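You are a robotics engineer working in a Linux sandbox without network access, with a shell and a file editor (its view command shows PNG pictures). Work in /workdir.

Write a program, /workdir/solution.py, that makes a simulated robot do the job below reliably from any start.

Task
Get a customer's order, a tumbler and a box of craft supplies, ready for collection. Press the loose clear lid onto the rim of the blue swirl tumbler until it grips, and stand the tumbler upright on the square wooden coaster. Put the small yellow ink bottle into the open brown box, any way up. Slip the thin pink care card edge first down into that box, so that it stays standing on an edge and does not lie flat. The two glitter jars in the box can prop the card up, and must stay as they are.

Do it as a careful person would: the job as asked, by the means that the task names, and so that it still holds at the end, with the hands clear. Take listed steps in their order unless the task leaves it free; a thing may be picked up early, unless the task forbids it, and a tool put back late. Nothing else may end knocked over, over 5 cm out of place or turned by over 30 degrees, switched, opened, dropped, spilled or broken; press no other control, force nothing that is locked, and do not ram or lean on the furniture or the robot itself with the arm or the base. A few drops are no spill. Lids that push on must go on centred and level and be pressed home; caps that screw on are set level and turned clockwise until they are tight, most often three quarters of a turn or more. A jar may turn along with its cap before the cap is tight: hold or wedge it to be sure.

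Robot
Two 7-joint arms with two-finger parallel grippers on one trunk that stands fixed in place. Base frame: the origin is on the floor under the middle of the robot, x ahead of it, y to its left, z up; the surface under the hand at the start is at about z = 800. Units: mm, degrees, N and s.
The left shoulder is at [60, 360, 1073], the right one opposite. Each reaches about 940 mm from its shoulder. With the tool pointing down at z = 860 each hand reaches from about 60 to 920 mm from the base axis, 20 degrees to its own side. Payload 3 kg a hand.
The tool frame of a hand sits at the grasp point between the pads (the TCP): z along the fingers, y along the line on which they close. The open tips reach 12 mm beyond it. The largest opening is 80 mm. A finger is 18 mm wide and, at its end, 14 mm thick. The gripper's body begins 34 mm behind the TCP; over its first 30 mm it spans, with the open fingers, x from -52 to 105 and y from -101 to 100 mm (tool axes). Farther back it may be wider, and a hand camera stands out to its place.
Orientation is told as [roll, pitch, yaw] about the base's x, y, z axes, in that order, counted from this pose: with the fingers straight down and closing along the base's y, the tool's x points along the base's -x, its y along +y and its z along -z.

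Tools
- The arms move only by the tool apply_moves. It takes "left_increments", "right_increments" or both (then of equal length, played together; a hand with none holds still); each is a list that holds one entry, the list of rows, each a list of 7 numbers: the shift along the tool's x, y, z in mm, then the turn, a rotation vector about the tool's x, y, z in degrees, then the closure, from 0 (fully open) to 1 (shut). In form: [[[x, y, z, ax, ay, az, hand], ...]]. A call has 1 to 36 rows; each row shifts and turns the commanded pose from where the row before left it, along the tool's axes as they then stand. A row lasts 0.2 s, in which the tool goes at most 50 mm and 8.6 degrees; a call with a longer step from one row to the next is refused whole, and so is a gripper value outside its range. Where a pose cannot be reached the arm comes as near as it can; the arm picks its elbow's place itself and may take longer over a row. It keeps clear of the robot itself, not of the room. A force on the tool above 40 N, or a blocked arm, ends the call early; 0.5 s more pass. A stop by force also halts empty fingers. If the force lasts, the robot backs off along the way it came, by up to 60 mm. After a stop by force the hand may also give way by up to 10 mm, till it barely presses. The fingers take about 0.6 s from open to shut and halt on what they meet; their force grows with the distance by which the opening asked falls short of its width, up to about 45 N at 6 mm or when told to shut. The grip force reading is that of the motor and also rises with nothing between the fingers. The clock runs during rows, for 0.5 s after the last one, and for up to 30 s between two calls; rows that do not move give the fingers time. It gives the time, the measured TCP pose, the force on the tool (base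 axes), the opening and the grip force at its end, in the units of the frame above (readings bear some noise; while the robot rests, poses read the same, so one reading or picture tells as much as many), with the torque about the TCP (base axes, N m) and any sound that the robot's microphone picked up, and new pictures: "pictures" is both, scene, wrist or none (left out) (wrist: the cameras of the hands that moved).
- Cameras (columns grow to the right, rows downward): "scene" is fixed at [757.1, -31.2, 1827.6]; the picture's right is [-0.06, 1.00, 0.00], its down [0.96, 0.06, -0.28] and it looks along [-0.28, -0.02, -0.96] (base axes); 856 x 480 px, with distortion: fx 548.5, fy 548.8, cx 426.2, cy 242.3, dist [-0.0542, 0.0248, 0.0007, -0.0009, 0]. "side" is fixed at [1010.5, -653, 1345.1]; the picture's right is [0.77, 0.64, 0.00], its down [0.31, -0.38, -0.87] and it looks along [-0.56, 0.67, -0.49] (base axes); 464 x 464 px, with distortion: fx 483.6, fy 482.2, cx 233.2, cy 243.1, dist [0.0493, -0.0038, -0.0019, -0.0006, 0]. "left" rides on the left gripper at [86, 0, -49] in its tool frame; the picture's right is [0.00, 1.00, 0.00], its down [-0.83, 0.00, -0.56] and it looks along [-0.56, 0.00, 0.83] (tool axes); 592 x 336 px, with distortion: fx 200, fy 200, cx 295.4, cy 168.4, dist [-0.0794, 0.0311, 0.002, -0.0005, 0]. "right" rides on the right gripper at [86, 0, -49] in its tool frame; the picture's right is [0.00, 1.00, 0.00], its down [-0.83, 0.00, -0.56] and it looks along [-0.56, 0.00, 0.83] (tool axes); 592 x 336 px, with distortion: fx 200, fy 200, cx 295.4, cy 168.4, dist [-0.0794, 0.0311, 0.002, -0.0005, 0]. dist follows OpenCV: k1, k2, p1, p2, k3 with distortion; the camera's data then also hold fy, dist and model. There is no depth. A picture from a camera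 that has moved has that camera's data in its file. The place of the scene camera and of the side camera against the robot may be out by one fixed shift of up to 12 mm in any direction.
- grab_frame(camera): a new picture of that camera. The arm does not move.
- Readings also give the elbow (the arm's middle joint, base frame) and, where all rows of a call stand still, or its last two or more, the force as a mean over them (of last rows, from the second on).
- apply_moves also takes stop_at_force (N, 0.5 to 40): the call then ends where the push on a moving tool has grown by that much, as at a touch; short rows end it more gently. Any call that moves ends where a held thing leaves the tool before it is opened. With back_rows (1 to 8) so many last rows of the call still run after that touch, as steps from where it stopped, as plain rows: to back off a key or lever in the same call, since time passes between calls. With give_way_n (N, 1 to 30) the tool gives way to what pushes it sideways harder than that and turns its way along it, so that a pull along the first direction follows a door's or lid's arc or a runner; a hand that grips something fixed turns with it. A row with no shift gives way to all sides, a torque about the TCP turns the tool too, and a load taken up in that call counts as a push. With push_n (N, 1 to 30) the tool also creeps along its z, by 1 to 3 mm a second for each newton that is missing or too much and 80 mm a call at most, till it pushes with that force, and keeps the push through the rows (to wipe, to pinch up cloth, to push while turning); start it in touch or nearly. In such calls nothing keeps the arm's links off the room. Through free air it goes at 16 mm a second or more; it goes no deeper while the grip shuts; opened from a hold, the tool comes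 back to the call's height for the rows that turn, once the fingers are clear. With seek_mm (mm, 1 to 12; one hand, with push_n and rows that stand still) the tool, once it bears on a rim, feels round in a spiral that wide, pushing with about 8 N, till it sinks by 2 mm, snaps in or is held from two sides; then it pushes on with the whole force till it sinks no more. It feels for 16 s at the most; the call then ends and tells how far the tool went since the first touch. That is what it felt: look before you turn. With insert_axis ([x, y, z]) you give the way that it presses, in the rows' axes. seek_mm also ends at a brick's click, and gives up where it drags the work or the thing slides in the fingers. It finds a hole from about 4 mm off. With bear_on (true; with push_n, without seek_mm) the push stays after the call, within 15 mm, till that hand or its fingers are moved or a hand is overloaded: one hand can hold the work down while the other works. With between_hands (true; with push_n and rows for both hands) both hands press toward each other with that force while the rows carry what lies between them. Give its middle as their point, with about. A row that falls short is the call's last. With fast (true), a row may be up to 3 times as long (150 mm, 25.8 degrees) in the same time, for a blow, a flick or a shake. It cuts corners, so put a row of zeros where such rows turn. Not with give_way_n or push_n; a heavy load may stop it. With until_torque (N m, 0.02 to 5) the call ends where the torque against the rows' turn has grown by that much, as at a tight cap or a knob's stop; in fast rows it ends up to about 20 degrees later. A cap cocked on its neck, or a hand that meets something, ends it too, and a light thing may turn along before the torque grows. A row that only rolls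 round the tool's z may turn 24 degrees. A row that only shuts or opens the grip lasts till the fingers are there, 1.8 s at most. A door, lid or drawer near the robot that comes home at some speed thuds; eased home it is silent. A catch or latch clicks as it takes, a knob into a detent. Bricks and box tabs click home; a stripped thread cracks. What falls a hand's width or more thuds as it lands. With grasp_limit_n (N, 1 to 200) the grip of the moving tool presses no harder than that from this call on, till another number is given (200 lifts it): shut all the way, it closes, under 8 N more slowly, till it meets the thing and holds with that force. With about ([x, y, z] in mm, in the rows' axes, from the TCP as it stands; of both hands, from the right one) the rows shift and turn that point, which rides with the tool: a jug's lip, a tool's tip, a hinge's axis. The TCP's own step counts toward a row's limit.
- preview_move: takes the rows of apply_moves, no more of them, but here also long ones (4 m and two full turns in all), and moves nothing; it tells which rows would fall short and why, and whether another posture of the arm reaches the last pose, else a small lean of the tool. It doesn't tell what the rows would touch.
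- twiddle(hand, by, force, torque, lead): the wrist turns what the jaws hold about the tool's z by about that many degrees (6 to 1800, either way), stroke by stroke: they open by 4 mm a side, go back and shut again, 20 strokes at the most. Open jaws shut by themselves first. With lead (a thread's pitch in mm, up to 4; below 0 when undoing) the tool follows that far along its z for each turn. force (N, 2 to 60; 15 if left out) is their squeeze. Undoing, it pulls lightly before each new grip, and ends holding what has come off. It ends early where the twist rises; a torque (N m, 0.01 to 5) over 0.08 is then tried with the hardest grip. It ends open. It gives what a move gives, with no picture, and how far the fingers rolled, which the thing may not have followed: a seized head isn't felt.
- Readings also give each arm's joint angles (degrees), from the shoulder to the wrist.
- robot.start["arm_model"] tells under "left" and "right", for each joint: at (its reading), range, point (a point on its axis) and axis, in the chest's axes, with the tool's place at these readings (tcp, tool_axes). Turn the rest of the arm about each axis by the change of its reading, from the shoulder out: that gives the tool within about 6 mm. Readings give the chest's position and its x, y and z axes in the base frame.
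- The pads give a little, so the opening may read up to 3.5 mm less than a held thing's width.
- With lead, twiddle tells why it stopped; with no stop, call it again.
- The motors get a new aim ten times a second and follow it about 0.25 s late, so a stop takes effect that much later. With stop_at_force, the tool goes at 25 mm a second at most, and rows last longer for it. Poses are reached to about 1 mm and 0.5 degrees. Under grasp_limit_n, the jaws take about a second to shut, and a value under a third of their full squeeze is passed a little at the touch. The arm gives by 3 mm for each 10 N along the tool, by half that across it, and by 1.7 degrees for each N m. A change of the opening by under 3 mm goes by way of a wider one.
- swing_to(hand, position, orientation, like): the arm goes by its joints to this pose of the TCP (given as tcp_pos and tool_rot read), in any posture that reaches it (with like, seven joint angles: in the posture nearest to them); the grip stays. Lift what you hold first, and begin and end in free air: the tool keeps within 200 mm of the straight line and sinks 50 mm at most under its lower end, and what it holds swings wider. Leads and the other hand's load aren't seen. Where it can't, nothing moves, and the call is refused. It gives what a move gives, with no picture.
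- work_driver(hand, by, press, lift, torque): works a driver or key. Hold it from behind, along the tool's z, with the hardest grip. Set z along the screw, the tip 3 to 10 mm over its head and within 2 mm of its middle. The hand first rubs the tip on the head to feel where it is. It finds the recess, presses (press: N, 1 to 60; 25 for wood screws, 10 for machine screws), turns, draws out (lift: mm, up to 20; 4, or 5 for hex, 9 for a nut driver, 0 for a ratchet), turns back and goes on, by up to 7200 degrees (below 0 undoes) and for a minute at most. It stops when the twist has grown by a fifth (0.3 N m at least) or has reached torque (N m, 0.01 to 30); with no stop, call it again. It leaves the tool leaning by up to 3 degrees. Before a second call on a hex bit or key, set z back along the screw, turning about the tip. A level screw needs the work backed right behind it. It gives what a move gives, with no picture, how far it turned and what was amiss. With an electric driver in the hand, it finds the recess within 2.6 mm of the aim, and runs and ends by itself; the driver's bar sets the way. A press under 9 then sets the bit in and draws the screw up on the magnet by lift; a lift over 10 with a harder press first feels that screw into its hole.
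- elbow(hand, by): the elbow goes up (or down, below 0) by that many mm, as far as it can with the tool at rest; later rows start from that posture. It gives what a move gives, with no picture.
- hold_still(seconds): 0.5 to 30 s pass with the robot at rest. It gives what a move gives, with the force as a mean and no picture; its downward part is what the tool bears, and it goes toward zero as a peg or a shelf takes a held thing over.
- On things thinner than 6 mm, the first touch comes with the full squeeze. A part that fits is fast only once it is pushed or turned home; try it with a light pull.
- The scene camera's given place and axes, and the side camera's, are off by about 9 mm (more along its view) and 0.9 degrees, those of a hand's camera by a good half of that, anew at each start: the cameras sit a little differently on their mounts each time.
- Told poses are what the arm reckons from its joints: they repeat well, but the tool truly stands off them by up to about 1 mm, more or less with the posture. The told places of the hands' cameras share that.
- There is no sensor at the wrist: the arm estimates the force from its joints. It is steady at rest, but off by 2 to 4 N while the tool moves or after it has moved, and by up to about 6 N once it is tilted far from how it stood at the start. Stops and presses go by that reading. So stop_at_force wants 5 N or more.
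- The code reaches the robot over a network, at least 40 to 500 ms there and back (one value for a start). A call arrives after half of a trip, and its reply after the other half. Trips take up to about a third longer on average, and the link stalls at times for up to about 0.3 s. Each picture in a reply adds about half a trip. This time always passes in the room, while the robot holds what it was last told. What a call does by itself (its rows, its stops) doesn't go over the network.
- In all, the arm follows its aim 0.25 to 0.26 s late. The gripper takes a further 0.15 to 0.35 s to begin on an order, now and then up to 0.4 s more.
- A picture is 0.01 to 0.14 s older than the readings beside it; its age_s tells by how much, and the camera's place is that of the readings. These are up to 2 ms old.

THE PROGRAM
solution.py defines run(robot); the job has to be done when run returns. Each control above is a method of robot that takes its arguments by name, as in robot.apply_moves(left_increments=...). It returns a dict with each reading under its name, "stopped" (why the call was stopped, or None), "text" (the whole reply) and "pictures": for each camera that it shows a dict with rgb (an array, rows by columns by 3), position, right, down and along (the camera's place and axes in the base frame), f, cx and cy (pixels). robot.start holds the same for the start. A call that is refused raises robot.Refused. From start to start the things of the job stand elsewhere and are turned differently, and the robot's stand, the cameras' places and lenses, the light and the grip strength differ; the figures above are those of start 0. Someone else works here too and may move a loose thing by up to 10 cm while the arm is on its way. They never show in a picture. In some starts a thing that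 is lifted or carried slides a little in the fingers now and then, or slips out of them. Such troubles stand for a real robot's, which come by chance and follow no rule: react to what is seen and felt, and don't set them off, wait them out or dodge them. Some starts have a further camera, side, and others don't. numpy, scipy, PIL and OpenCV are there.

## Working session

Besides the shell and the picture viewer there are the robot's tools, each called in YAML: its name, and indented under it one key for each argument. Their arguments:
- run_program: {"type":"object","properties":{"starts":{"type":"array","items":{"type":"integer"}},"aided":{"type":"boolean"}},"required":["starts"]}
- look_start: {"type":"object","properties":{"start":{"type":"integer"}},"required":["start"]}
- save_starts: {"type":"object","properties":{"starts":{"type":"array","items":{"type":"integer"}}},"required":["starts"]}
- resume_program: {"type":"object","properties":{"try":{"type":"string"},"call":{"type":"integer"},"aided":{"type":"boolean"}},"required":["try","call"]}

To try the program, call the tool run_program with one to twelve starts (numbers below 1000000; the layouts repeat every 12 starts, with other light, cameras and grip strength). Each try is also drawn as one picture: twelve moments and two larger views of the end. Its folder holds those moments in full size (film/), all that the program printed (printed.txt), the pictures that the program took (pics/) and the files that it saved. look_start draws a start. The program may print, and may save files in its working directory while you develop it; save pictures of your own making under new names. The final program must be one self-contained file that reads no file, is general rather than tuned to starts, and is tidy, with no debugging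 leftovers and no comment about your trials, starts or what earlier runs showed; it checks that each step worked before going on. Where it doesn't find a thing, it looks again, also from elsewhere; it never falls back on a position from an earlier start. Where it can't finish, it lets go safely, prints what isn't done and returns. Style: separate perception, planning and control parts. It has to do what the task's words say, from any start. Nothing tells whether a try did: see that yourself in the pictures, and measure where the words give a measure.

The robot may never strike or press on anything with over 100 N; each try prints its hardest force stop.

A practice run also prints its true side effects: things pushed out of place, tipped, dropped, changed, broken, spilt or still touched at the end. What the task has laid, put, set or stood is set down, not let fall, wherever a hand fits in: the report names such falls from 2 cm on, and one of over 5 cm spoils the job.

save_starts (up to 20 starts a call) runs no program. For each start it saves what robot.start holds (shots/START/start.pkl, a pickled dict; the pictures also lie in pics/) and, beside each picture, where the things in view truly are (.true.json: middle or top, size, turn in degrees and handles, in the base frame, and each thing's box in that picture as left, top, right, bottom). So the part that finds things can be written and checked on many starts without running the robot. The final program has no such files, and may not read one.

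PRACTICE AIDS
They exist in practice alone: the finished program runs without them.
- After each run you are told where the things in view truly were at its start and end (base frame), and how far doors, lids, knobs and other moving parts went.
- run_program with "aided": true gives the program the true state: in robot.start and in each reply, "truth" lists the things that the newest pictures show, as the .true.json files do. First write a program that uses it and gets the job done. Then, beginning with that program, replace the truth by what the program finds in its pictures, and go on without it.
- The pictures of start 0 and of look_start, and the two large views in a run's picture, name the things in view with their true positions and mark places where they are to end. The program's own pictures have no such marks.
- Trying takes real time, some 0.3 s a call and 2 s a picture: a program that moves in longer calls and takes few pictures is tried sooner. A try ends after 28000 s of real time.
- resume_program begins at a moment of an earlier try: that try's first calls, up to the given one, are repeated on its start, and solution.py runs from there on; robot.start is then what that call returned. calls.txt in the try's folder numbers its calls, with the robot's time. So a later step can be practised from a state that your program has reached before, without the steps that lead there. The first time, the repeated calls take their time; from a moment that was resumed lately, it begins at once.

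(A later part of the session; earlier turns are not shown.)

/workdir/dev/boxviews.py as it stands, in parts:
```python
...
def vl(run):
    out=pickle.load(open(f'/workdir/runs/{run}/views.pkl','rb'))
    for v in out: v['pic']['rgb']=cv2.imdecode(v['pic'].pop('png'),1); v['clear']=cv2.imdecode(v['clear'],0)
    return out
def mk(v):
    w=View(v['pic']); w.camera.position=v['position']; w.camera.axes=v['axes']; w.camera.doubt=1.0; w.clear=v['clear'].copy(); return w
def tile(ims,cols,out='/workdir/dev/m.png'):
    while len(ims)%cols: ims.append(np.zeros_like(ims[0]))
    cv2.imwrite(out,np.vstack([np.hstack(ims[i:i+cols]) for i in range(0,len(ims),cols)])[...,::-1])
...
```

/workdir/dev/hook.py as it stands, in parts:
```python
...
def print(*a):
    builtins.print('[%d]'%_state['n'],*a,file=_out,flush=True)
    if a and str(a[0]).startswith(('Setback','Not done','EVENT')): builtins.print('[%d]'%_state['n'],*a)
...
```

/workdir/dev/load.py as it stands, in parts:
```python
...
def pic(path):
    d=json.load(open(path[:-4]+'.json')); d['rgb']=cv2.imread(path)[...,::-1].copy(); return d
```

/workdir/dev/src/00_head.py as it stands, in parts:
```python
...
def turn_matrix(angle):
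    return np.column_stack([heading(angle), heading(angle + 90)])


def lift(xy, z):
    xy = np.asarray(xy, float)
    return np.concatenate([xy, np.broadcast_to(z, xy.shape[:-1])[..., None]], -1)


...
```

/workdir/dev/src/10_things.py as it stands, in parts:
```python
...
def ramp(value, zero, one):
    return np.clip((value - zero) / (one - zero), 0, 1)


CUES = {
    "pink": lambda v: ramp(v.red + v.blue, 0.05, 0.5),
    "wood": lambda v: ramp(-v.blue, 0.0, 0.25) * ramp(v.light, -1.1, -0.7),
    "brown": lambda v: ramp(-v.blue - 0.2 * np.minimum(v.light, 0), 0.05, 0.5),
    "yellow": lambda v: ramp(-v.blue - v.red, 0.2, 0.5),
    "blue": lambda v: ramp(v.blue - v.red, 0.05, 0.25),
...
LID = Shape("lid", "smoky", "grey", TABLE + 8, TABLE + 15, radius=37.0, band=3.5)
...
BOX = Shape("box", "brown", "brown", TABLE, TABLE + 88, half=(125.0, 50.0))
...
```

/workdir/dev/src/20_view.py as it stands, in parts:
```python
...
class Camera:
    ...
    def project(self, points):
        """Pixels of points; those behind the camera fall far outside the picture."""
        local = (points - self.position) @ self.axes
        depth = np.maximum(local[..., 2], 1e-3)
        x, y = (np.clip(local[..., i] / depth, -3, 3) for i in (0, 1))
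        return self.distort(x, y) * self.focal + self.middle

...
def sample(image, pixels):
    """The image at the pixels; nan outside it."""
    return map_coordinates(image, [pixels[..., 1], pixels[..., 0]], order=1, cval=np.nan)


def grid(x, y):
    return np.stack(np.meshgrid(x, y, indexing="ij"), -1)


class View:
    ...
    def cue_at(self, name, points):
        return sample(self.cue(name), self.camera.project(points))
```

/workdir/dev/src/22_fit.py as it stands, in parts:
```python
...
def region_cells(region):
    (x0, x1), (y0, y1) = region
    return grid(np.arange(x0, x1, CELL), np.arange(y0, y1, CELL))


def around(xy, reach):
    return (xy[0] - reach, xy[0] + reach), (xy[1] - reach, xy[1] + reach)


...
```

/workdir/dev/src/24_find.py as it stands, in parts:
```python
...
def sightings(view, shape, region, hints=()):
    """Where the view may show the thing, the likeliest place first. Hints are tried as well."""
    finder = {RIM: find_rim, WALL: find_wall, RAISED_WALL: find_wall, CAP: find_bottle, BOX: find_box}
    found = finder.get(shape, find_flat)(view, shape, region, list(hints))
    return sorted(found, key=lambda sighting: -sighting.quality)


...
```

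```bash
cd /workdir; ls runs/025_start50 runs/025_start50/pics | head -80 | tr '\n' ' '; awk -F'[][]' '$2>=116 && $2<=150' runs/025_start50/trace.txt | cut -c1-170; cat dev/load.py dev/boxviews.py
```

```text
runs/025_start50: calls.txt film film.png pics printed.txt solution.py trace.txt views.pkl  runs/025_start50/pics: 000_left.json 000_left.png 000_right.json 000_right.png 000_scene.json 000_scene.png 000_side.json 000_side.png 006_scene.json 006_scene.png 008_right.json 008_right.png 010_left.json 010_left.png 014_right.json 014_right.png 018_right.json 018_right.png 022_right.json 022_right.png 026_right.json 026_right.png 034_left.json 034_left.png 037_left.json 037_left.png 041_left.json 041_left.png 045_left.json 045_left.png 052_right.json 052_right.png 055_right.json 055_right.png 059_right.json 059_right.png 062_right.json 062_right.png 066_right.json 066_right.png 069_right.json 069_right.png 084_right.json 084_right.png 102_right.json 102_right.png 106_right.json 106_right.png 109_right.json 109_right.png 112_right.json 112_right.png 122_right.json 122_right.png 129_right.json 129_right.png 134_left.json 134_left.png 138_left.json 138_left.png 141_left.json 141_left.png 146_left.json 146_left.png 161_right.json 161_right.png 166_left.json 166_left.png 170_left.json [117]    see bottle (array([620.6, 239.8,   0. ]), 'q 1.00', 'err', array([ 0.6, -0.2]))
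[121]    refit bottle [0.1 0.4 0. ] q 0.73 shown 1.00 borne 0.73 err [0.7 0.2]
[125]       true bottle [620. 240. 863.   0.   1.]  in left [ 0.2 -0.6 21.2] w 21.6
[126]       true bottle [710. 254. 814. -93.  91.] 
[126]        apply_moves stopped: stopped in row 7 (left hand): the held thing left the tool; the commanded pose is now the measured one heard: None
[126] EVENT None stopped in row 7 (left hand): the held thing left the tool; the commanded pose is now the measured one
[126] Setback: the bottle has slipped out of the left hand.
[132]    at right [ 700.2   -0.6 1046.4   -0.1    0.1    0.1] [21. 37. 12. 69. -8. 75. 33.]
[134]    see box (array([699.5,   0.1, -89.8]), 'q 1.00', 'err', array([-0.5,  0.1]))
[137]    at left [ 621.8  240.2 1031.2   -0.    -0.1   -0.1] [  5.   7.   7. 116.  -1.  57.  13.]
[139]    see bottle None
[140]    at left [ 621.   240.2 1129.9    0.2    0.2   45.1] [  7.   3.   6. 106.  -0.  71.  57.]
[142]    see bottle None
[143]    at left [ 620.9  240.2 1129.8    0.3   -0.1  -44.8] [  5.   2.   7. 107.  -0.  70. -32.]
[145]    see bottle None
[145] Setback: the bottle is not where it was thought to be.
[148]    at left [ 699.1   -0.9 1048.    -0.2    0.1    0.1] [23. 37.  9. 69. -5. 75. 32.]
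[150]    see box (array([700.1,  -1. , -89.7]), 'q 1.00', 'err', array([ 0.1, -1. ]))
from data import *
import os
for f in sorted(glob.glob('/workdir/dev/src/*.py')): exec(compile(open(f).read(),f,'exec'))
np.set_printoptions(precision=2,suppress=True,linewidth=200)
LAY=layouts()
def draw(v,shape,place,im=None,col=(0,255,0)):
    im=v.camera.picture['rgb'].copy() if im is None else im
    p,n=shape.outline(np.array(place,float),48); z=np.where(np.sum(n*(v.camera.position[:2]-p),1)>0,shape.low,shape.top)
    for u in v.camera.project(lift(p,z)): cv2.circle(im,tuple(np.int32(np.round(u))),0,col,1)
    return im
def pic(path):
    d=json.load(open(path[:-4]+'.json')); d['rgb']=cv2.imread(path)[...,::-1].copy(); return d
from load import *
import sys
def vl(run):
    out=pickle.load(open(f'/workdir/runs/{run}/views.pkl','rb'))
    for v in out: v['pic']['rgb']=cv2.imdecode(v['pic'].pop('png'),1); v['clear']=cv2.imdecode(v['clear'],0)
    return out
def mk(v):
    w=View(v['pic']); w.camera.position=v['position']; w.camera.axes=v['axes']; w.camera.doubt=1.0; w.clear=v['clear'].copy(); return w
def tile(ims,cols,out='/workdir/dev/m.png'):
    while len(ims)%cols: ims.append(np.zeros_like(ims[0]))
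    cv2.imwrite(out,np.vstack([np.hstack(ims[i:i+cols]) for i in range(0,len(ims),cols)])[...,::-1])
if __name__=='__main__':
    ims=[]
    for run,idx in (('023_start41',(2,-1)),('023_start34',(-1,)),('023_start36',(-1,))):
        V=[v for v in vl(run) if v['shape']=='box' and not v.get('refit')]
        for i in idx: ims.append(cv2.resize(V[i]['pic']['rgb'][30:230,146:446],None,fx=2,fy=2,interpolation=cv2.INTER_CUBIC))
    tile(ims,2)
```

```bash
cd /workdir/dev; cat > t1.py <<'E'
from boxviews import *
ims=[]
for n in ('122_right','112_right','138_left','141_left','146_left','134_left'):
    pass
import glob
for f in ('138_left','141_left'):
    ims.append(cv2.resize(pic(f'/workdir/runs/025_start50/pics/{f}.png')['rgb'][0:260,146:446],None,fx=2,fy=2,interpolation=cv2.INTER_CUBIC))
tile(ims,2)
E
python t1.py; ls ../runs/025_start50/pics | tail -40 | grep png | tr '\n' ' '; cat ../runs/025_start50/calls.txt | sed -n 120,130p | cut -c1-150
```

```text
340_left.png 343_left.png 347_left.png 351_left.png 358_left.png 361_left.png 365_left.png 373_left.png 376_left.png 380_left.png 387_left.png 391_left.png 395_left.png 402_left.png 405_left.png 409_left.png 417_left.png 432_left.png 434_right.png 442_left.png 120 198.7 s apply_moves
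121 198.9 s grab_frame
122 203.4 s apply_moves
123 205.8 s apply_moves
124 207.0 s apply_moves
125 208.2 s apply_moves
126 210.3 s apply_moves
127 211.5 s apply_moves
128 213.1 s apply_moves
129 214.3 s apply_moves
130 217.7 s apply_moves
```

View /workdir/dev/m.png

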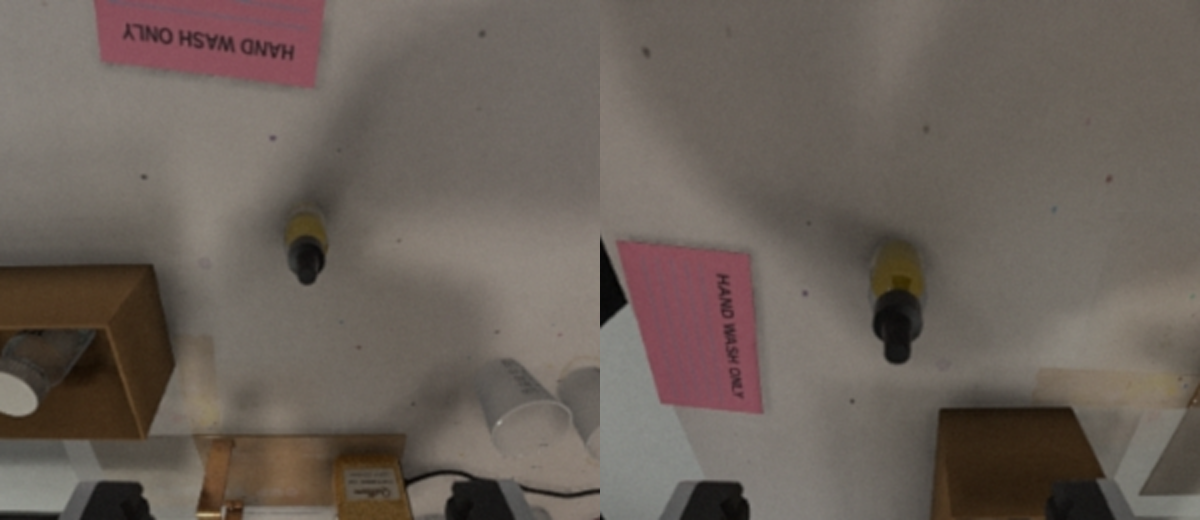

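```bash
cd /workdir/dev; cat > t1.py <<'E'
from boxviews import *
V=[v for v in vl('025_start50') if 130<v['n']<160]
for v in V: print(v['n'],v['shape'],v['true']['bottle'])
ims=[cv2.resize(v['pic']['rgb'][40:336,120:472],None,fx=1.7,fy=1.7,interpolation=cv2.INTER_CUBIC) for v in V[1:5]]
tile(ims,2)
E
python t1.py
```

```text
134 box [710. 254. 814. -93.  91.]
139 bottle [710. 254. 814. -93.  91.]
142 bottle [710. 254. 814. -93.  91.]
145 bottle [710. 254. 814. -93.  91.]
150 box [710. 254. 814. -93.  91.]
```

View /workdir/dev/m.png

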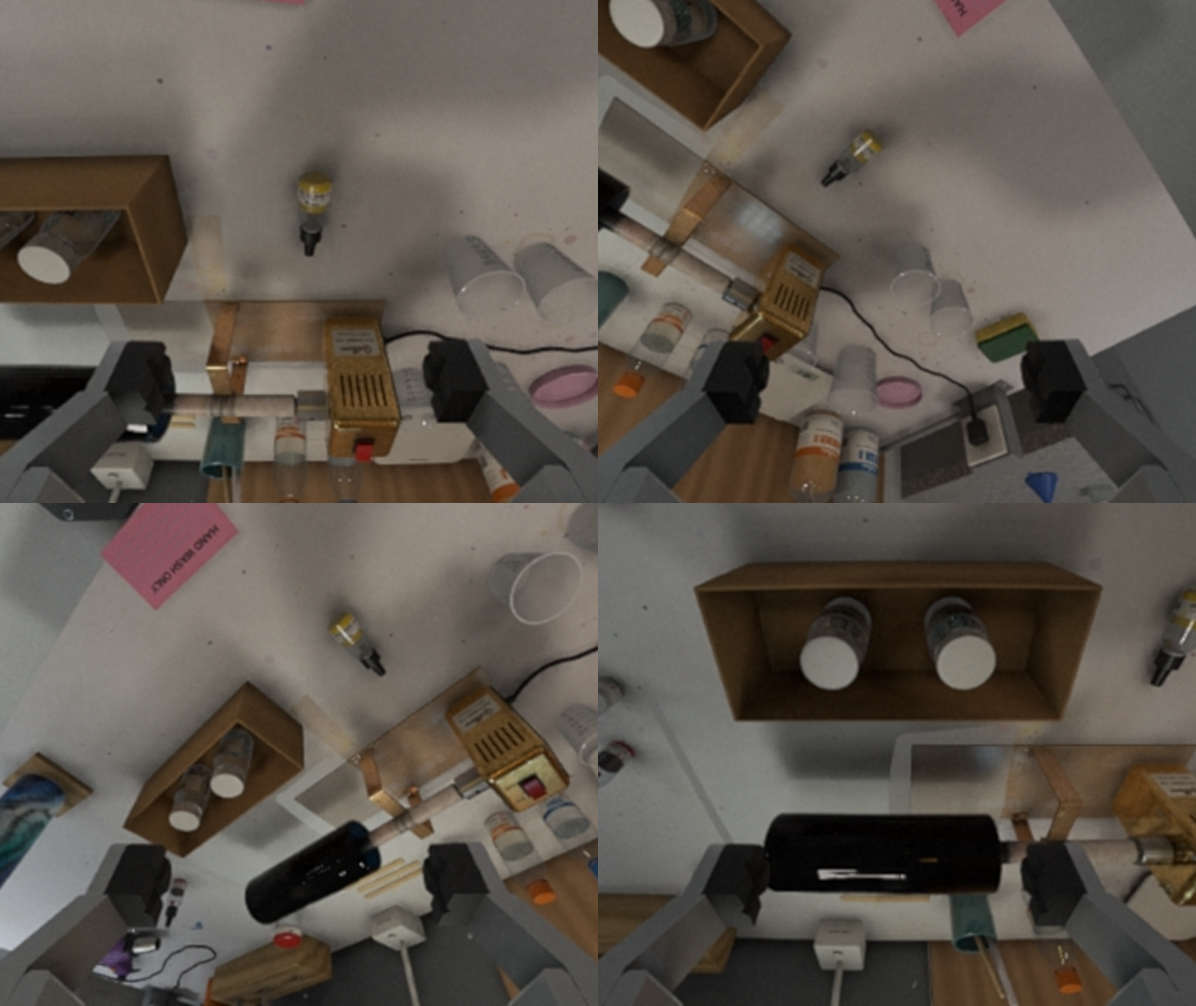

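```bash
cd /workdir; grep -l "left the tool" runs/*/trace.txt runs/*/printed.txt 2>/dev/null | cut -d/ -f2 | sort -u | tr '\n' ' '; echo; for r in $(grep -l "left the tool" runs/*/trace.txt | cut -d/ -f2); do echo == $r; grep -B5 -m1 "left the tool" runs/$r/trace.txt | cut -c1-150; done
cd dev; cat > t1.py <<'E'
from boxviews import *
V=[v for v in vl('023_start38') if v['n']>59 and v['shape']=='lid'][:3]
for v in V: print(v['n'],v['shape'],v['true']['lid'],v['true']['coaster'])
W=[v for v in vl('023_start41') if v['shape']=='box' and not v.get('refit')][-3:]
for v in W: print(v['n'],v['true']['bottle'],v['true']['box'])
ims=[cv2.resize(v['pic']['rgb'][10:260,120:472],None,fx=1.5,fy=1.5,interpolation=cv2.INTER_CUBIC) for v in V+W]
tile(ims,3)
E
python t1.py
```

```text
022_start44 023_start36 023_start38 023_start41 025_start50 
== 022_start44
[23]    see lid (array([ 539.9, -101.3,    0. ]), 'q 0.64', 'err', array([-0.1, -1.3]))
[26]    refit lid [ 0.8 -0.2  0. ] q 0.62 err [ 0.7 -1.4]
[32]       true lid [ 539. -101.  808.  -90.    0.]  in left [ 1.9 -0.3 12.1] w 73.1
[34]       true lid [ 540. -100.  838.  -90.    0.]  in left [ 1.8  0.7 12. ] w 73.1
[35]       true lid [ 543. -102.  807.  -97.    0.] 
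[35]        apply_moves stopped: stopped in row 7 (left hand): the held thing left the tool; the commanded pose is now the measured one heard: None
== 023_start36
[76]    at left [591.3 -99.1 946.3   0.   -9.7 -44.9] [  2.  40.  46.  97. -36.  49.  17.]
[78]    see lid (array([590.4, -99. ,  -0. ]), 'q 0.71', 'err', array([-0.6,  1. ]))
[81]    refit lid [ 0.8  0.5 -0. ] q 0.68 shown 1.00 err [0.2 1.6]
[93]       true lid [ 591. -100.  837.  -90.    1.]  in left [-0.9 -0.4 13. ] w 73.3
[94]       true lid [ 590. -100.  807. -103.    0.] 
[94]        apply_moves stopped: stopped in row 11 (left hand): the held thing left the tool; the commanded pose is now the measured one heard: thud
== 023_start38
[43]    at right [539.9 -99.  950.8  -0.2  -0.2  -0. ] [ -1.  10.  30. 126.  -8.  45.  34.]
[45]    see lid (array([541.1, -99.4,   0. ]), 'q 0.79', 'err', array([1.1, 0.6]))
[48]    refit lid [ 0.6 -0.   0. ] q 0.89 shown 1.00 err [1.7 0.5]
[58]       true lid [ 540. -100.  838.  -90.    0.]  in right [ 1.5  0.3 12.9] w 73.8
[59]       true lid [ 534. -257.  819.  -80.    0.] 
[59]        apply_moves stopped: stopped in row 16 (right hand): the held thing left the tool; the commanded pose is now the measured one heard: thud
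== 023_start41
[124]    at left [619.7 290.5 964.2   0.1   0.2 -15. ] [ 14.  10.  -7. 122.   2.  48.  -9.]
[126]    see bottle (array([619.2, 290.8,  -0. ]), 'q 1.00', 'err', array([-0.8,  0.8]))
[130]    refit bottle [-0.4  0.4  0. ] q 0.76 shown 1.00 err [-1.2  1.2]
[134]       true bottle [620. 290. 862.   0.   0.]  in left [-0.3 -0.3 21.4] w 21.4
[135]       true bottle [669.  15. 817.  -5.  91.] 
[135]        apply_moves stopped: stopped in row 11 (left hand): the held thing left the tool; the commanded pose is now the measured one heard: None
== 025_start50
[115]    at left [620.1 239.5 963.1   0.   -0.1 -89.8] [-22.  14.  35. 120. -11.  48. -70.]
[117]    see bottle (array([620.6, 239.8,   0. ]), 'q 1.00', 'err', array([ 0.6, -0.2]))
[121]    refit bottle [0.1 0.4 0. ] q 0.73 shown 1.00 borne 0.73 err [0.7 0.2]
[125]       true bottle [620. 240. 863.   0.   1.]  in left [ 0.2 -0.6 21.2] w 21.6
[126]       true bottle [710. 254. 814. -93.  91.] 
[126]        apply_moves stopped: stopped in row 7 (left hand): the held thing left the tool; the commanded pose is now the measured one heard: None
72 lid [ 534. -257.  819.  -80.    0.] [ 544. -240.  806.   -9.    0.]
75 lid [ 534. -257.  819.  -80.    0.] [ 544. -240.  806.   -9.    0.]
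78 lid [ 534. -257.  819.  -80.    0.] [ 544. -240.  806.   -9.    0.]
268 [669.  15. 817.  -5.  91.] [700.  50. 844. -90.   0.]
331 [669.  15. 817.  -5.  91.] [700.  50. 844. -90.   0.]
343 [674.  15. 817.  -3.  91.] [700.  50. 844. -90.   0.]
```

View /workdir/dev/m.png

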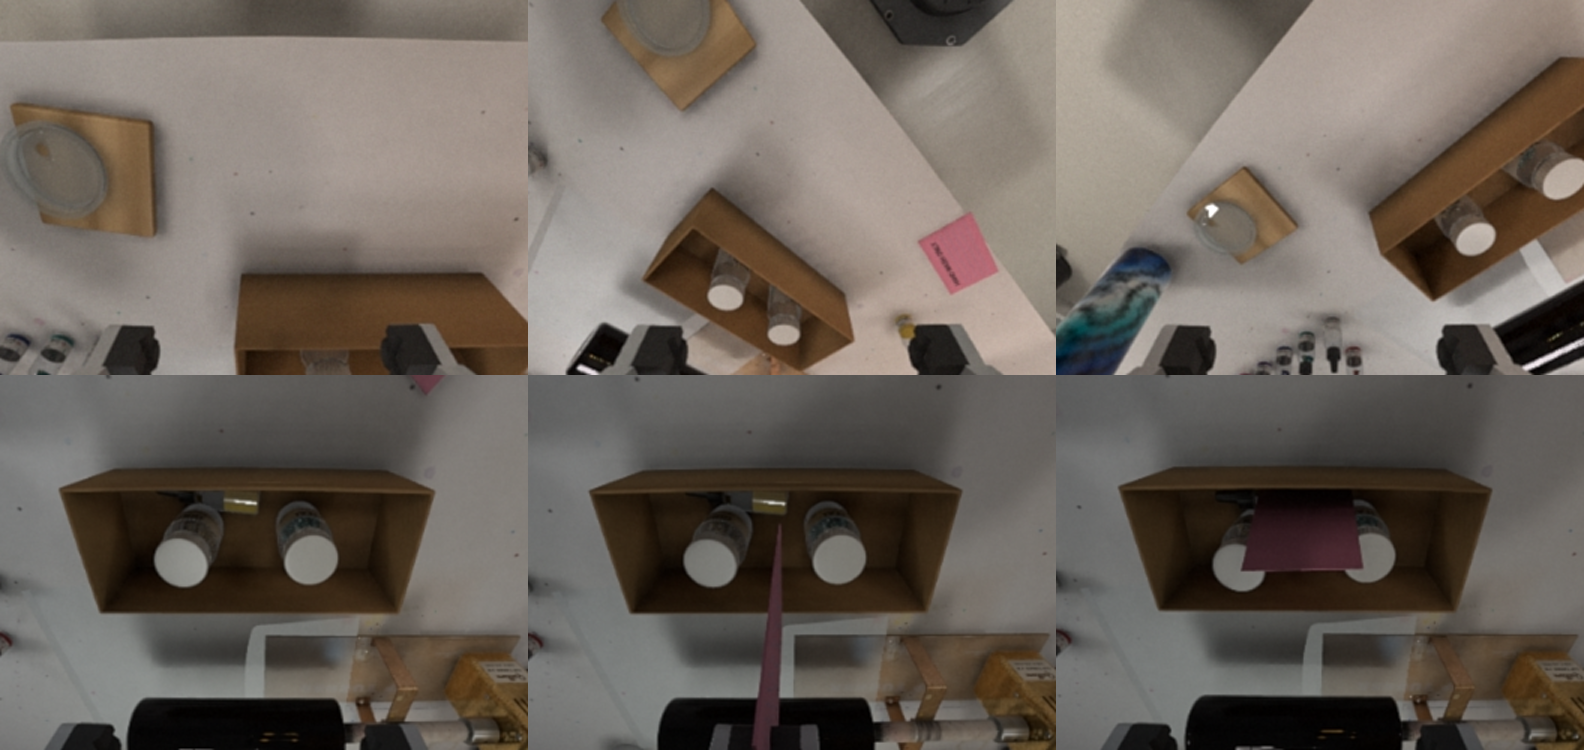

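```bash
cd /workdir/dev; cat > t1.py <<'E'
from boxviews import *
from dataclasses import replace
V=[v for v in vl('023_start38') if v['n']>59 and v['shape']=='lid'][:6]
CUES['dull']=lambda v: ramp(np.hypot(v.red,v.blue),0.5,0.3)*ramp(v.light,-0.95,-0.7)
CUES['veil']=lambda v: np.clip(-v.light-3*np.clip(v.red,-0.2,0.3),-1.5,1.5)/0.25
ims=[]
for v in V[:3]:
    w=mk(v); t=np.r_[v['true']['lid'][:2],0]
    for cue in ('smoky','veil'):
        S=replace(LID,low=LID.low+12,top=LID.top+12,fill='dull',cue=cue)
        print(cue,[(s.place[:2]-t[:2],round(s.quality,2)) for s in sightings(w,S,around(t,100))])
    c=v['true']['coaster']
    for nm,p in (('lid',lift(t[:2]+[5,10],827)),('wood',lift(c[:2]+[20,38],812))):
        px=w.camera.project(p[None]); print(nm,[sample(cv2.blur(m,(5,5)),px) for m in (w.light,w.red,w.blue)])
    cells=region_cells(around(t,90))
    ims+=[cv2.resize(np.uint8(np.clip(np.nan_to_num(w.cue_at(c,lift(cells,825)))*60+100,0,255))[...,None].repeat(3,2),None,fx=4,fy=4) for c in ('smoky','veil')]
V=[v for v in vl('025_start50') if 130<v['n']<160]
for v in V[1:4]:
    w=mk(v); t=v['true']['bottle']; cells=region_cells(around(t,90))
    ims+=[cv2.resize(np.uint8(np.clip(np.nan_to_num(w.cue_at(c,lift(cells,814)))*255,0,255))[...,None].repeat(3,2),None,fx=4,fy=4) for c in ('yellow','cap')]
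tile(ims,6)
E
python t1.py
```

```text
smoky [(array([-12.12,  46.95]), np.float64(0.31)), (array([-17.13, -93.8 ]), np.float64(0.3)), (array([-41.29, -95.46]), np.float64(0.28)), (array([-1.58,  5.4 ]), np.float64(0.0))]
veil [(array([ 1.47, -0.44]), np.float64(0.93)), (array([-12.68,  47.39]), np.float64(0.33)), (array([-17.13, -93.8 ]), np.float64(0.3)), (array([-41.29, -95.46]), np.float64(0.28))]
lid [array([-0.4], dtype=float32), array([0.02], dtype=float32), array([-0.07], dtype=float32)]
wood [array([-0.49], dtype=float32), array([0.18], dtype=float32), array([-0.3], dtype=float32)]
smoky [(array([0.2 , 0.39]), np.float64(0.79)), (array([20.72, -8.01]), np.float64(0.32)), (array([28.07, 39.31]), np.float64(0.32)), (array([-8.68, 44.12]), np.float64(0.29))]
veil [(array([0.14, 1.02]), np.float64(0.89)), (array([20.97, -7.59]), np.float64(0.32)), (array([-8.77, 44.05]), np.float64(0.31)), (array([28.77, 40.08]), np.float64(0.29))]
lid [array([-0.47], dtype=float32), array([-0.01], dtype=float32), array([-0.05], dtype=float32)]
wood [array([-0.5], dtype=float32), array([0.13], dtype=float32), array([-0.24], dtype=float32)]
smoky [(array([-1.35, -1.3 ]), np.float64(0.76)), (array([ -20.25, -103.17]), np.float64(0.55)), (array([-10.25,  50.53]), np.float64(0.39)), (array([ -39.45, -114.47]), np.float64(0.0))]
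veil [(array([ 0.22, -0.51]), np.float64(0.82)), (array([ -20.25, -103.17]), np.float64(0.55)), (array([-10.14,  51.41]), np.float64(0.41)), (array([ -39.45, -114.47]), np.float64(0.0))]
lid [array([-0.35], dtype=float32), array([0.03], dtype=float32), array([-0.07], dtype=float32)]
wood [array([-0.46], dtype=float32), array([0.18], dtype=float32), array([-0.3], dtype=float32)]
```

View /workdir/dev/m.png

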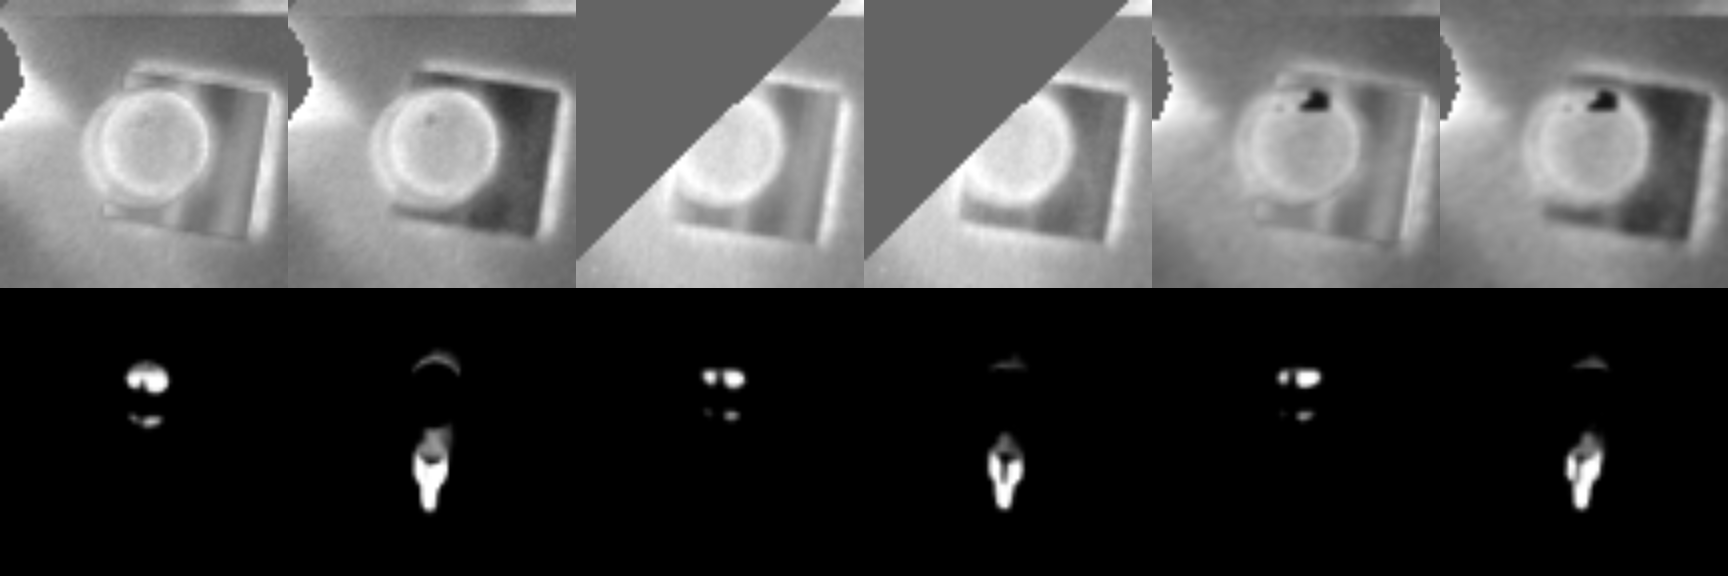

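```bash
cd /workdir/dev; cat > t1.py <<'E'
from boxviews import *
import os
rows=[];ims=[]
for run in sorted(os.listdir('/workdir/runs')):
    if not os.path.exists(f'/workdir/runs/{run}/views.pkl') or run<'022': continue
    seen=set()
    for v in vl(run):
        if v['shape']!='box' or v.get('refit') or 'bottle' not in v['true'] or 'card' not in v['true']: continue
        t=v['true']; box=t['box'][[0,1,3]]
        inb=lambda n: bool((np.abs((t[n][:2]-box[:2])@turn_matrix(box[2]))<BOX.half).all() and t[n][2]<880)
        key=(inb('bottle'),inb('card'))
        if key in seen: continue
        seen.add(key)
        w=mk(v)
        cells=lift(box[:2]+grid(np.arange(-120,121,1.),np.arange(-45,46,1.))@turn_matrix(box[2]).T,888)
        px=w.camera.project(cells)
        L,R,B=(sample(np.where(w.clear,m,np.nan),px) for m in (w.light,w.red,w.blue))
        ink=cv2.blur(np.nan_to_num(-B-R),(5,5)); ink2=cv2.blur(np.nan_to_num(-B-2*R),(5,5))
        pink=np.nan_to_num(w.cue_at('pink',cells))
        print(run,v['n'],key,'ink max %.2f med %.2f | ink2 max %.2f med %.2f | pink area %d'%(ink.max(),np.median(ink),ink2.max(),np.median(ink2),(pink>0.5).sum()))
        if key==(True,False): ims.append(cv2.resize(v['pic']['rgb'][50:170,176:416],None,fx=1.5,fy=1.5))
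tile(ims,4)
E
python t1.py
```

```text
022_start34 104 (False, False) ink max 0.31 med 0.03 | ink2 max 0.21 med 0.00 | pink area 6
022_start34 280 (True, False) ink max 0.25 med 0.12 | ink2 max 0.11 med -0.14 | pink area 306
022_start39 107 (False, False) ink max 0.26 med 0.00 | ink2 max 0.17 med 0.00 | pink area 0
022_start39 153 (True, False) ink max 0.24 med 0.10 | ink2 max 0.11 med -0.18 | pink area 1844
022_start41 100 (False, False) ink max 0.28 med 0.05 | ink2 max 0.24 med 0.00 | pink area 0
022_start42 104 (False, False) ink max 0.29 med 0.03 | ink2 max 0.17 med 0.00 | pink area 0
022_start42 191 (True, False) ink max 0.34 med 0.12 | ink2 max 0.13 med -0.13 | pink area 964
022_start43 98 (False, False) ink max 0.29 med 0.03 | ink2 max 0.13 med 0.00 | pink area 0
022_start43 209 (True, False) ink max 0.44 med 0.13 | ink2 max 0.24 med -0.18 | pink area 465
023_start25 35 (False, False) ink max 0.24 med 0.13 | ink2 max 0.26 med -0.17 | pink area 0
023_start34 35 (False, False) ink max 0.25 med 0.12 | ink2 max 0.26 med -0.16 | pink area 0
023_start34 140 (True, False) ink max 0.43 med 0.12 | ink2 max 0.28 med -0.15 | pink area 0
023_start34 261 (True, True) ink max 0.44 med 0.11 | ink2 max 0.29 med -0.20 | pink area 4204
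023_start36 36 (False, False) ink max 0.34 med 0.16 | ink2 max 0.38 med -0.12 | pink area 0
023_start36 260 (True, False) ink max 0.52 med 0.17 | ink2 max 0.37 med -0.09 | pink area 0
023_start36 351 (True, True) ink max 0.47 med 0.07 | ink2 max 0.32 med -0.17 | pink area 2741
023_start38 35 (False, False) ink max 0.30 med 0.15 | ink2 max 0.31 med -0.12 | pink area 0
023_start38 297 (True, False) ink max 0.52 med 0.15 | ink2 max 0.35 med -0.15 | pink area 0
023_start38 401 (True, True) ink max 0.48 med 0.10 | ink2 max 0.34 med -0.18 | pink area 4148
023_start41 35 (False, False) ink max 0.26 med 0.15 | ink2 max 0.26 med -0.15 | pink area 0
023_start41 140 (True, False) ink max 0.40 med 0.15 | ink2 max 0.28 med -0.14 | pink area 0
023_start41 343 (True, True) ink max 0.24 med 0.11 | ink2 max 0.26 med -0.20 | pink area 4389
023_start44 48 (False, False) ink max 0.38 med 0.17 | ink2 max 0.34 med -0.10 | pink area 0
023_start44 149 (True, False) ink max 0.57 med 0.17 | ink2 max 0.43 med -0.09 | pink area 4
023_start44 239 (True, True) ink max 0.57 med 0.13 | ink2 max 0.43 med -0.14 | pink area 4056
025_start25 39 (False, False) ink max 0.26 med 0.13 | ink2 max 0.24 med -0.17 | pink area 0
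025_start25 156 (True, False) ink max 0.32 med 0.13 | ink2 max 0.18 med -0.17 | pink area 3
025_start25 241 (True, True) ink max 0.33 med 0.07 | ink2 max 0.21 med -0.22 | pink area 4017
025_start36 41 (False, False) ink max 0.33 med 0.16 | ink2 max 0.30 med -0.11 | pink area 0
025_start36 145 (True, False) ink max 0.77 med 0.15 | ink2 max 0.60 med -0.10 | pink area 179
025_start36 265 (True, True) ink max 0.73 med 0.04 | ink2 max 0.58 med -0.19 | pink area 2953
025_start38 38 (False, False) ink max 0.28 med 0.15 | ink2 max 0.30 med -0.12 | pink area 0
025_start38 137 (True, False) ink max 0.53 med 0.15 | ink2 max 0.36 med -0.14 | pink area 0
025_start38 241 (True, True) ink max 0.52 med 0.10 | ink2 max 0.36 med -0.19 | pink area 4228
025_start41 38 (False, False) ink max 0.24 med 0.15 | ink2 max 0.27 med -0.15 | pink area 0
025_start41 154 (True, False) ink max 0.68 med 0.15 | ink2 max 0.43 med -0.15 | pink area 0
025_start41 238 (True, True) ink max 0.73 med 0.07 | ink2 max 0.47 med -0.21 | pink area 4073
025_start48 38 (False, False) ink max 0.29 med 0.16 | ink2 max 0.28 med -0.10 | pink area 0
025_start48 139 (True, False) ink max 0.63 med 0.16 | ink2 max 0.47 med -0.10 | pink area 26
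025_start48 226 (True, True) ink max 0.48 med 0.08 | ink2 max 0.33 med -0.17 | pink area 2683
025_start50 41 (False, False) ink max 0.25 med 0.14 | ink2 max 0.23 med -0.17 | pink area 0
025_start50 397 (False, True) ink max 0.27 med 0.10 | ink2 max 0.10 med -0.22 | pink area 4240
025_start51 41 (False, False) ink max 0.34 med 0.15 | ink2 max 0.30 med -0.16 | pink area 0
025_start51 169 (True, False) ink max 0.55 med 0.15 | ink2 max 0.38 med -0.15 | pink area 0
025_start51 217 (True, True) ink max 0.51 med 0.11 | ink2 max 0.33 med -0.21 | pink area 4477
025_start52 38 (False, False) ink max 0.29 med 0.15 | ink2 max 0.33 med -0.14 | pink area 0
025_start52 173 (True, False) ink max 0.46 med 0.15 | ink2 max 0.31 med -0.13 | pink area 18
025_start52 275 (True, True) ink max 0.49 med 0.08 | ink2 max 0.34 med -0.20 | pink area 4234
```

View /workdir/dev/m.png

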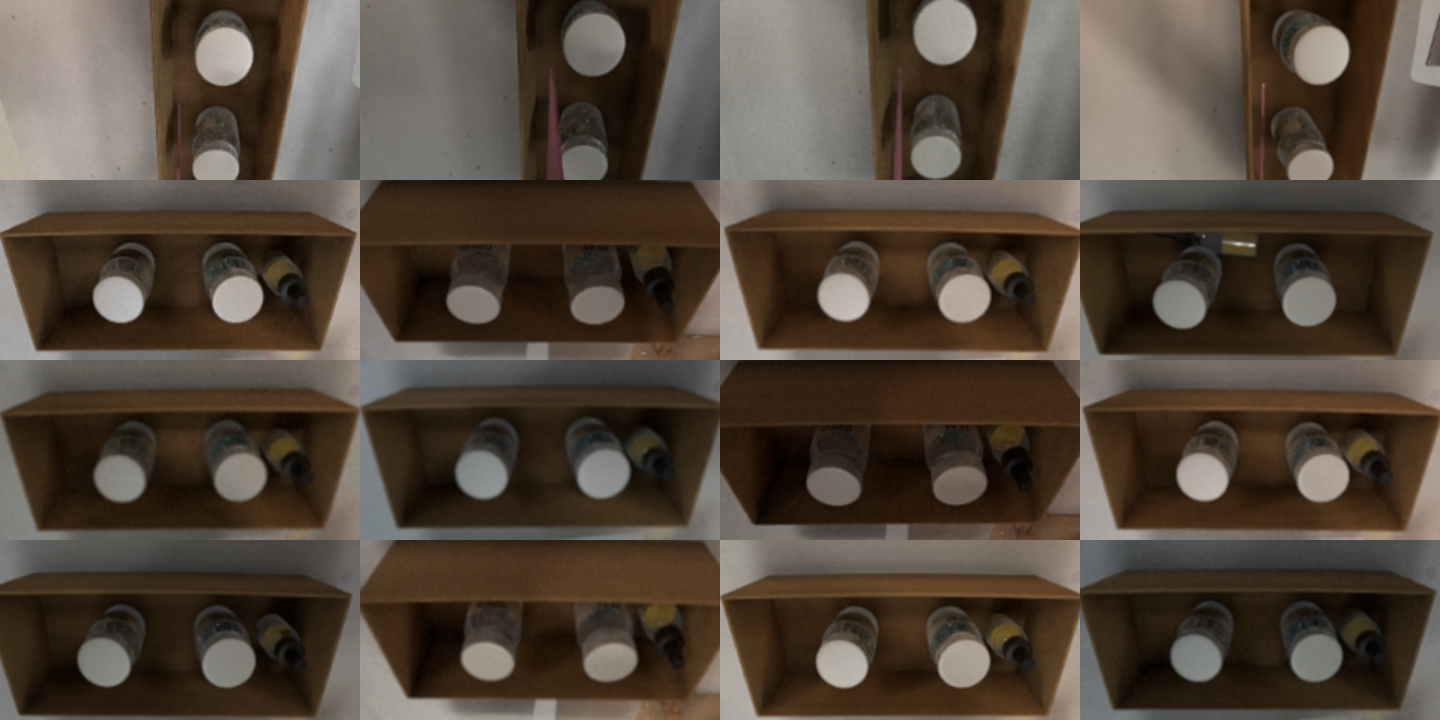

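```bash
cd /workdir/dev; cat > t1.py <<'E'
from boxviews import *
import os
rows=[];ims=[]
for run in sorted(os.listdir('/workdir/runs')):
    if not os.path.exists(f'/workdir/runs/{run}/views.pkl') or run<'023': continue
    seen=set(); out=''
    for v in vl(run):
        if v['shape']!='box' or v.get('refit') or 'bottle' not in v['true'] or 'card' not in v['true']: continue
        t=v['true']; box=t['box'][[0,1,3]]
        inb=lambda n: bool((np.abs((t[n][:2]-box[:2])@turn_matrix(box[2]))<BOX.half).all() and t[n][2]<880)
        key=(inb('bottle'),inb('card'))
        if key in seen: continue
        seen.add(key)
        w=mk(v)
        cells=lift(box[:2]+grid(np.arange(-120,121,1.),np.arange(-45,46,1.))@turn_matrix(box[2]).T,888)
        px=w.camera.project(cells)
        L,R,B=(sample(np.where(w.clear,m,np.nan),px) for m in (w.light,w.red,w.blue))
        o=[]
        for k in (1.6,2.0):
          for b0 in (0.15,0.25):
            ink=np.nan_to_num(ramp(-B,b0,b0+0.1)*ramp(-B-k*R,0.03,0.2))
            o.append(cv2.blur(ink,(9,9)).max())
        out+=' | %d%d %s'%(*key,np.array(o))
    print(run,out)
E
python t1.py
```

```text
023_start25  | 00 [0.04 0.04 0.   0.  ]
023_start34  | 00 [0.06 0.06 0.   0.  ] | 10 [1.   1.   0.98 0.98] | 11 [1.   1.   0.98 0.98]
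023_start36  | 00 [0.42 0.42 0.02 0.02] | 10 [1. 1. 1. 1.] | 11 [1. 1. 1. 1.]
023_start38  | 00 [0.17 0.17 0.   0.  ] | 10 [1. 1. 1. 1.] | 11 [1. 1. 1. 1.]
023_start41  | 00 [0.08 0.08 0.   0.  ] | 10 [0.74 0.7  0.62 0.6 ] | 11 [0.09 0.09 0.   0.  ]
023_start44  | 00 [0.48 0.48 0.06 0.06] | 10 [1. 1. 1. 1.] | 11 [1. 1. 1. 1.]
024_start0 
025_start25  | 00 [0.05 0.05 0.   0.  ] | 10 [0.86 0.85 0.55 0.55] | 11 [0.93 0.93 0.65 0.65]
025_start36  | 00 [0.41 0.41 0.06 0.06] | 10 [1. 1. 1. 1.] | 11 [1. 1. 1. 1.]
025_start38  | 00 [0.12 0.12 0.   0.  ] | 10 [1. 1. 1. 1.] | 11 [1. 1. 1. 1.]
025_start41  | 00 [0.06 0.06 0.   0.  ] | 10 [0.99 0.99 0.91 0.91] | 11 [0.98 0.97 0.9  0.9 ]
025_start48  | 00 [0.2 0.2 0.  0. ] | 10 [1. 1. 1. 1.] | 11 [1. 1. 1. 1.]
025_start50  | 00 [0.04 0.04 0.   0.  ] | 01 [0.1 0.1 0.  0. ]
025_start51  | 00 [0.23 0.23 0.   0.  ] | 10 [1. 1. 1. 1.] | 11 [1.   1.   0.99 0.99]
025_start52  | 00 [0.23 0.23 0.02 0.02] | 10 [1. 1. 1. 1.] | 11 [1. 1. 1. 1.]
```

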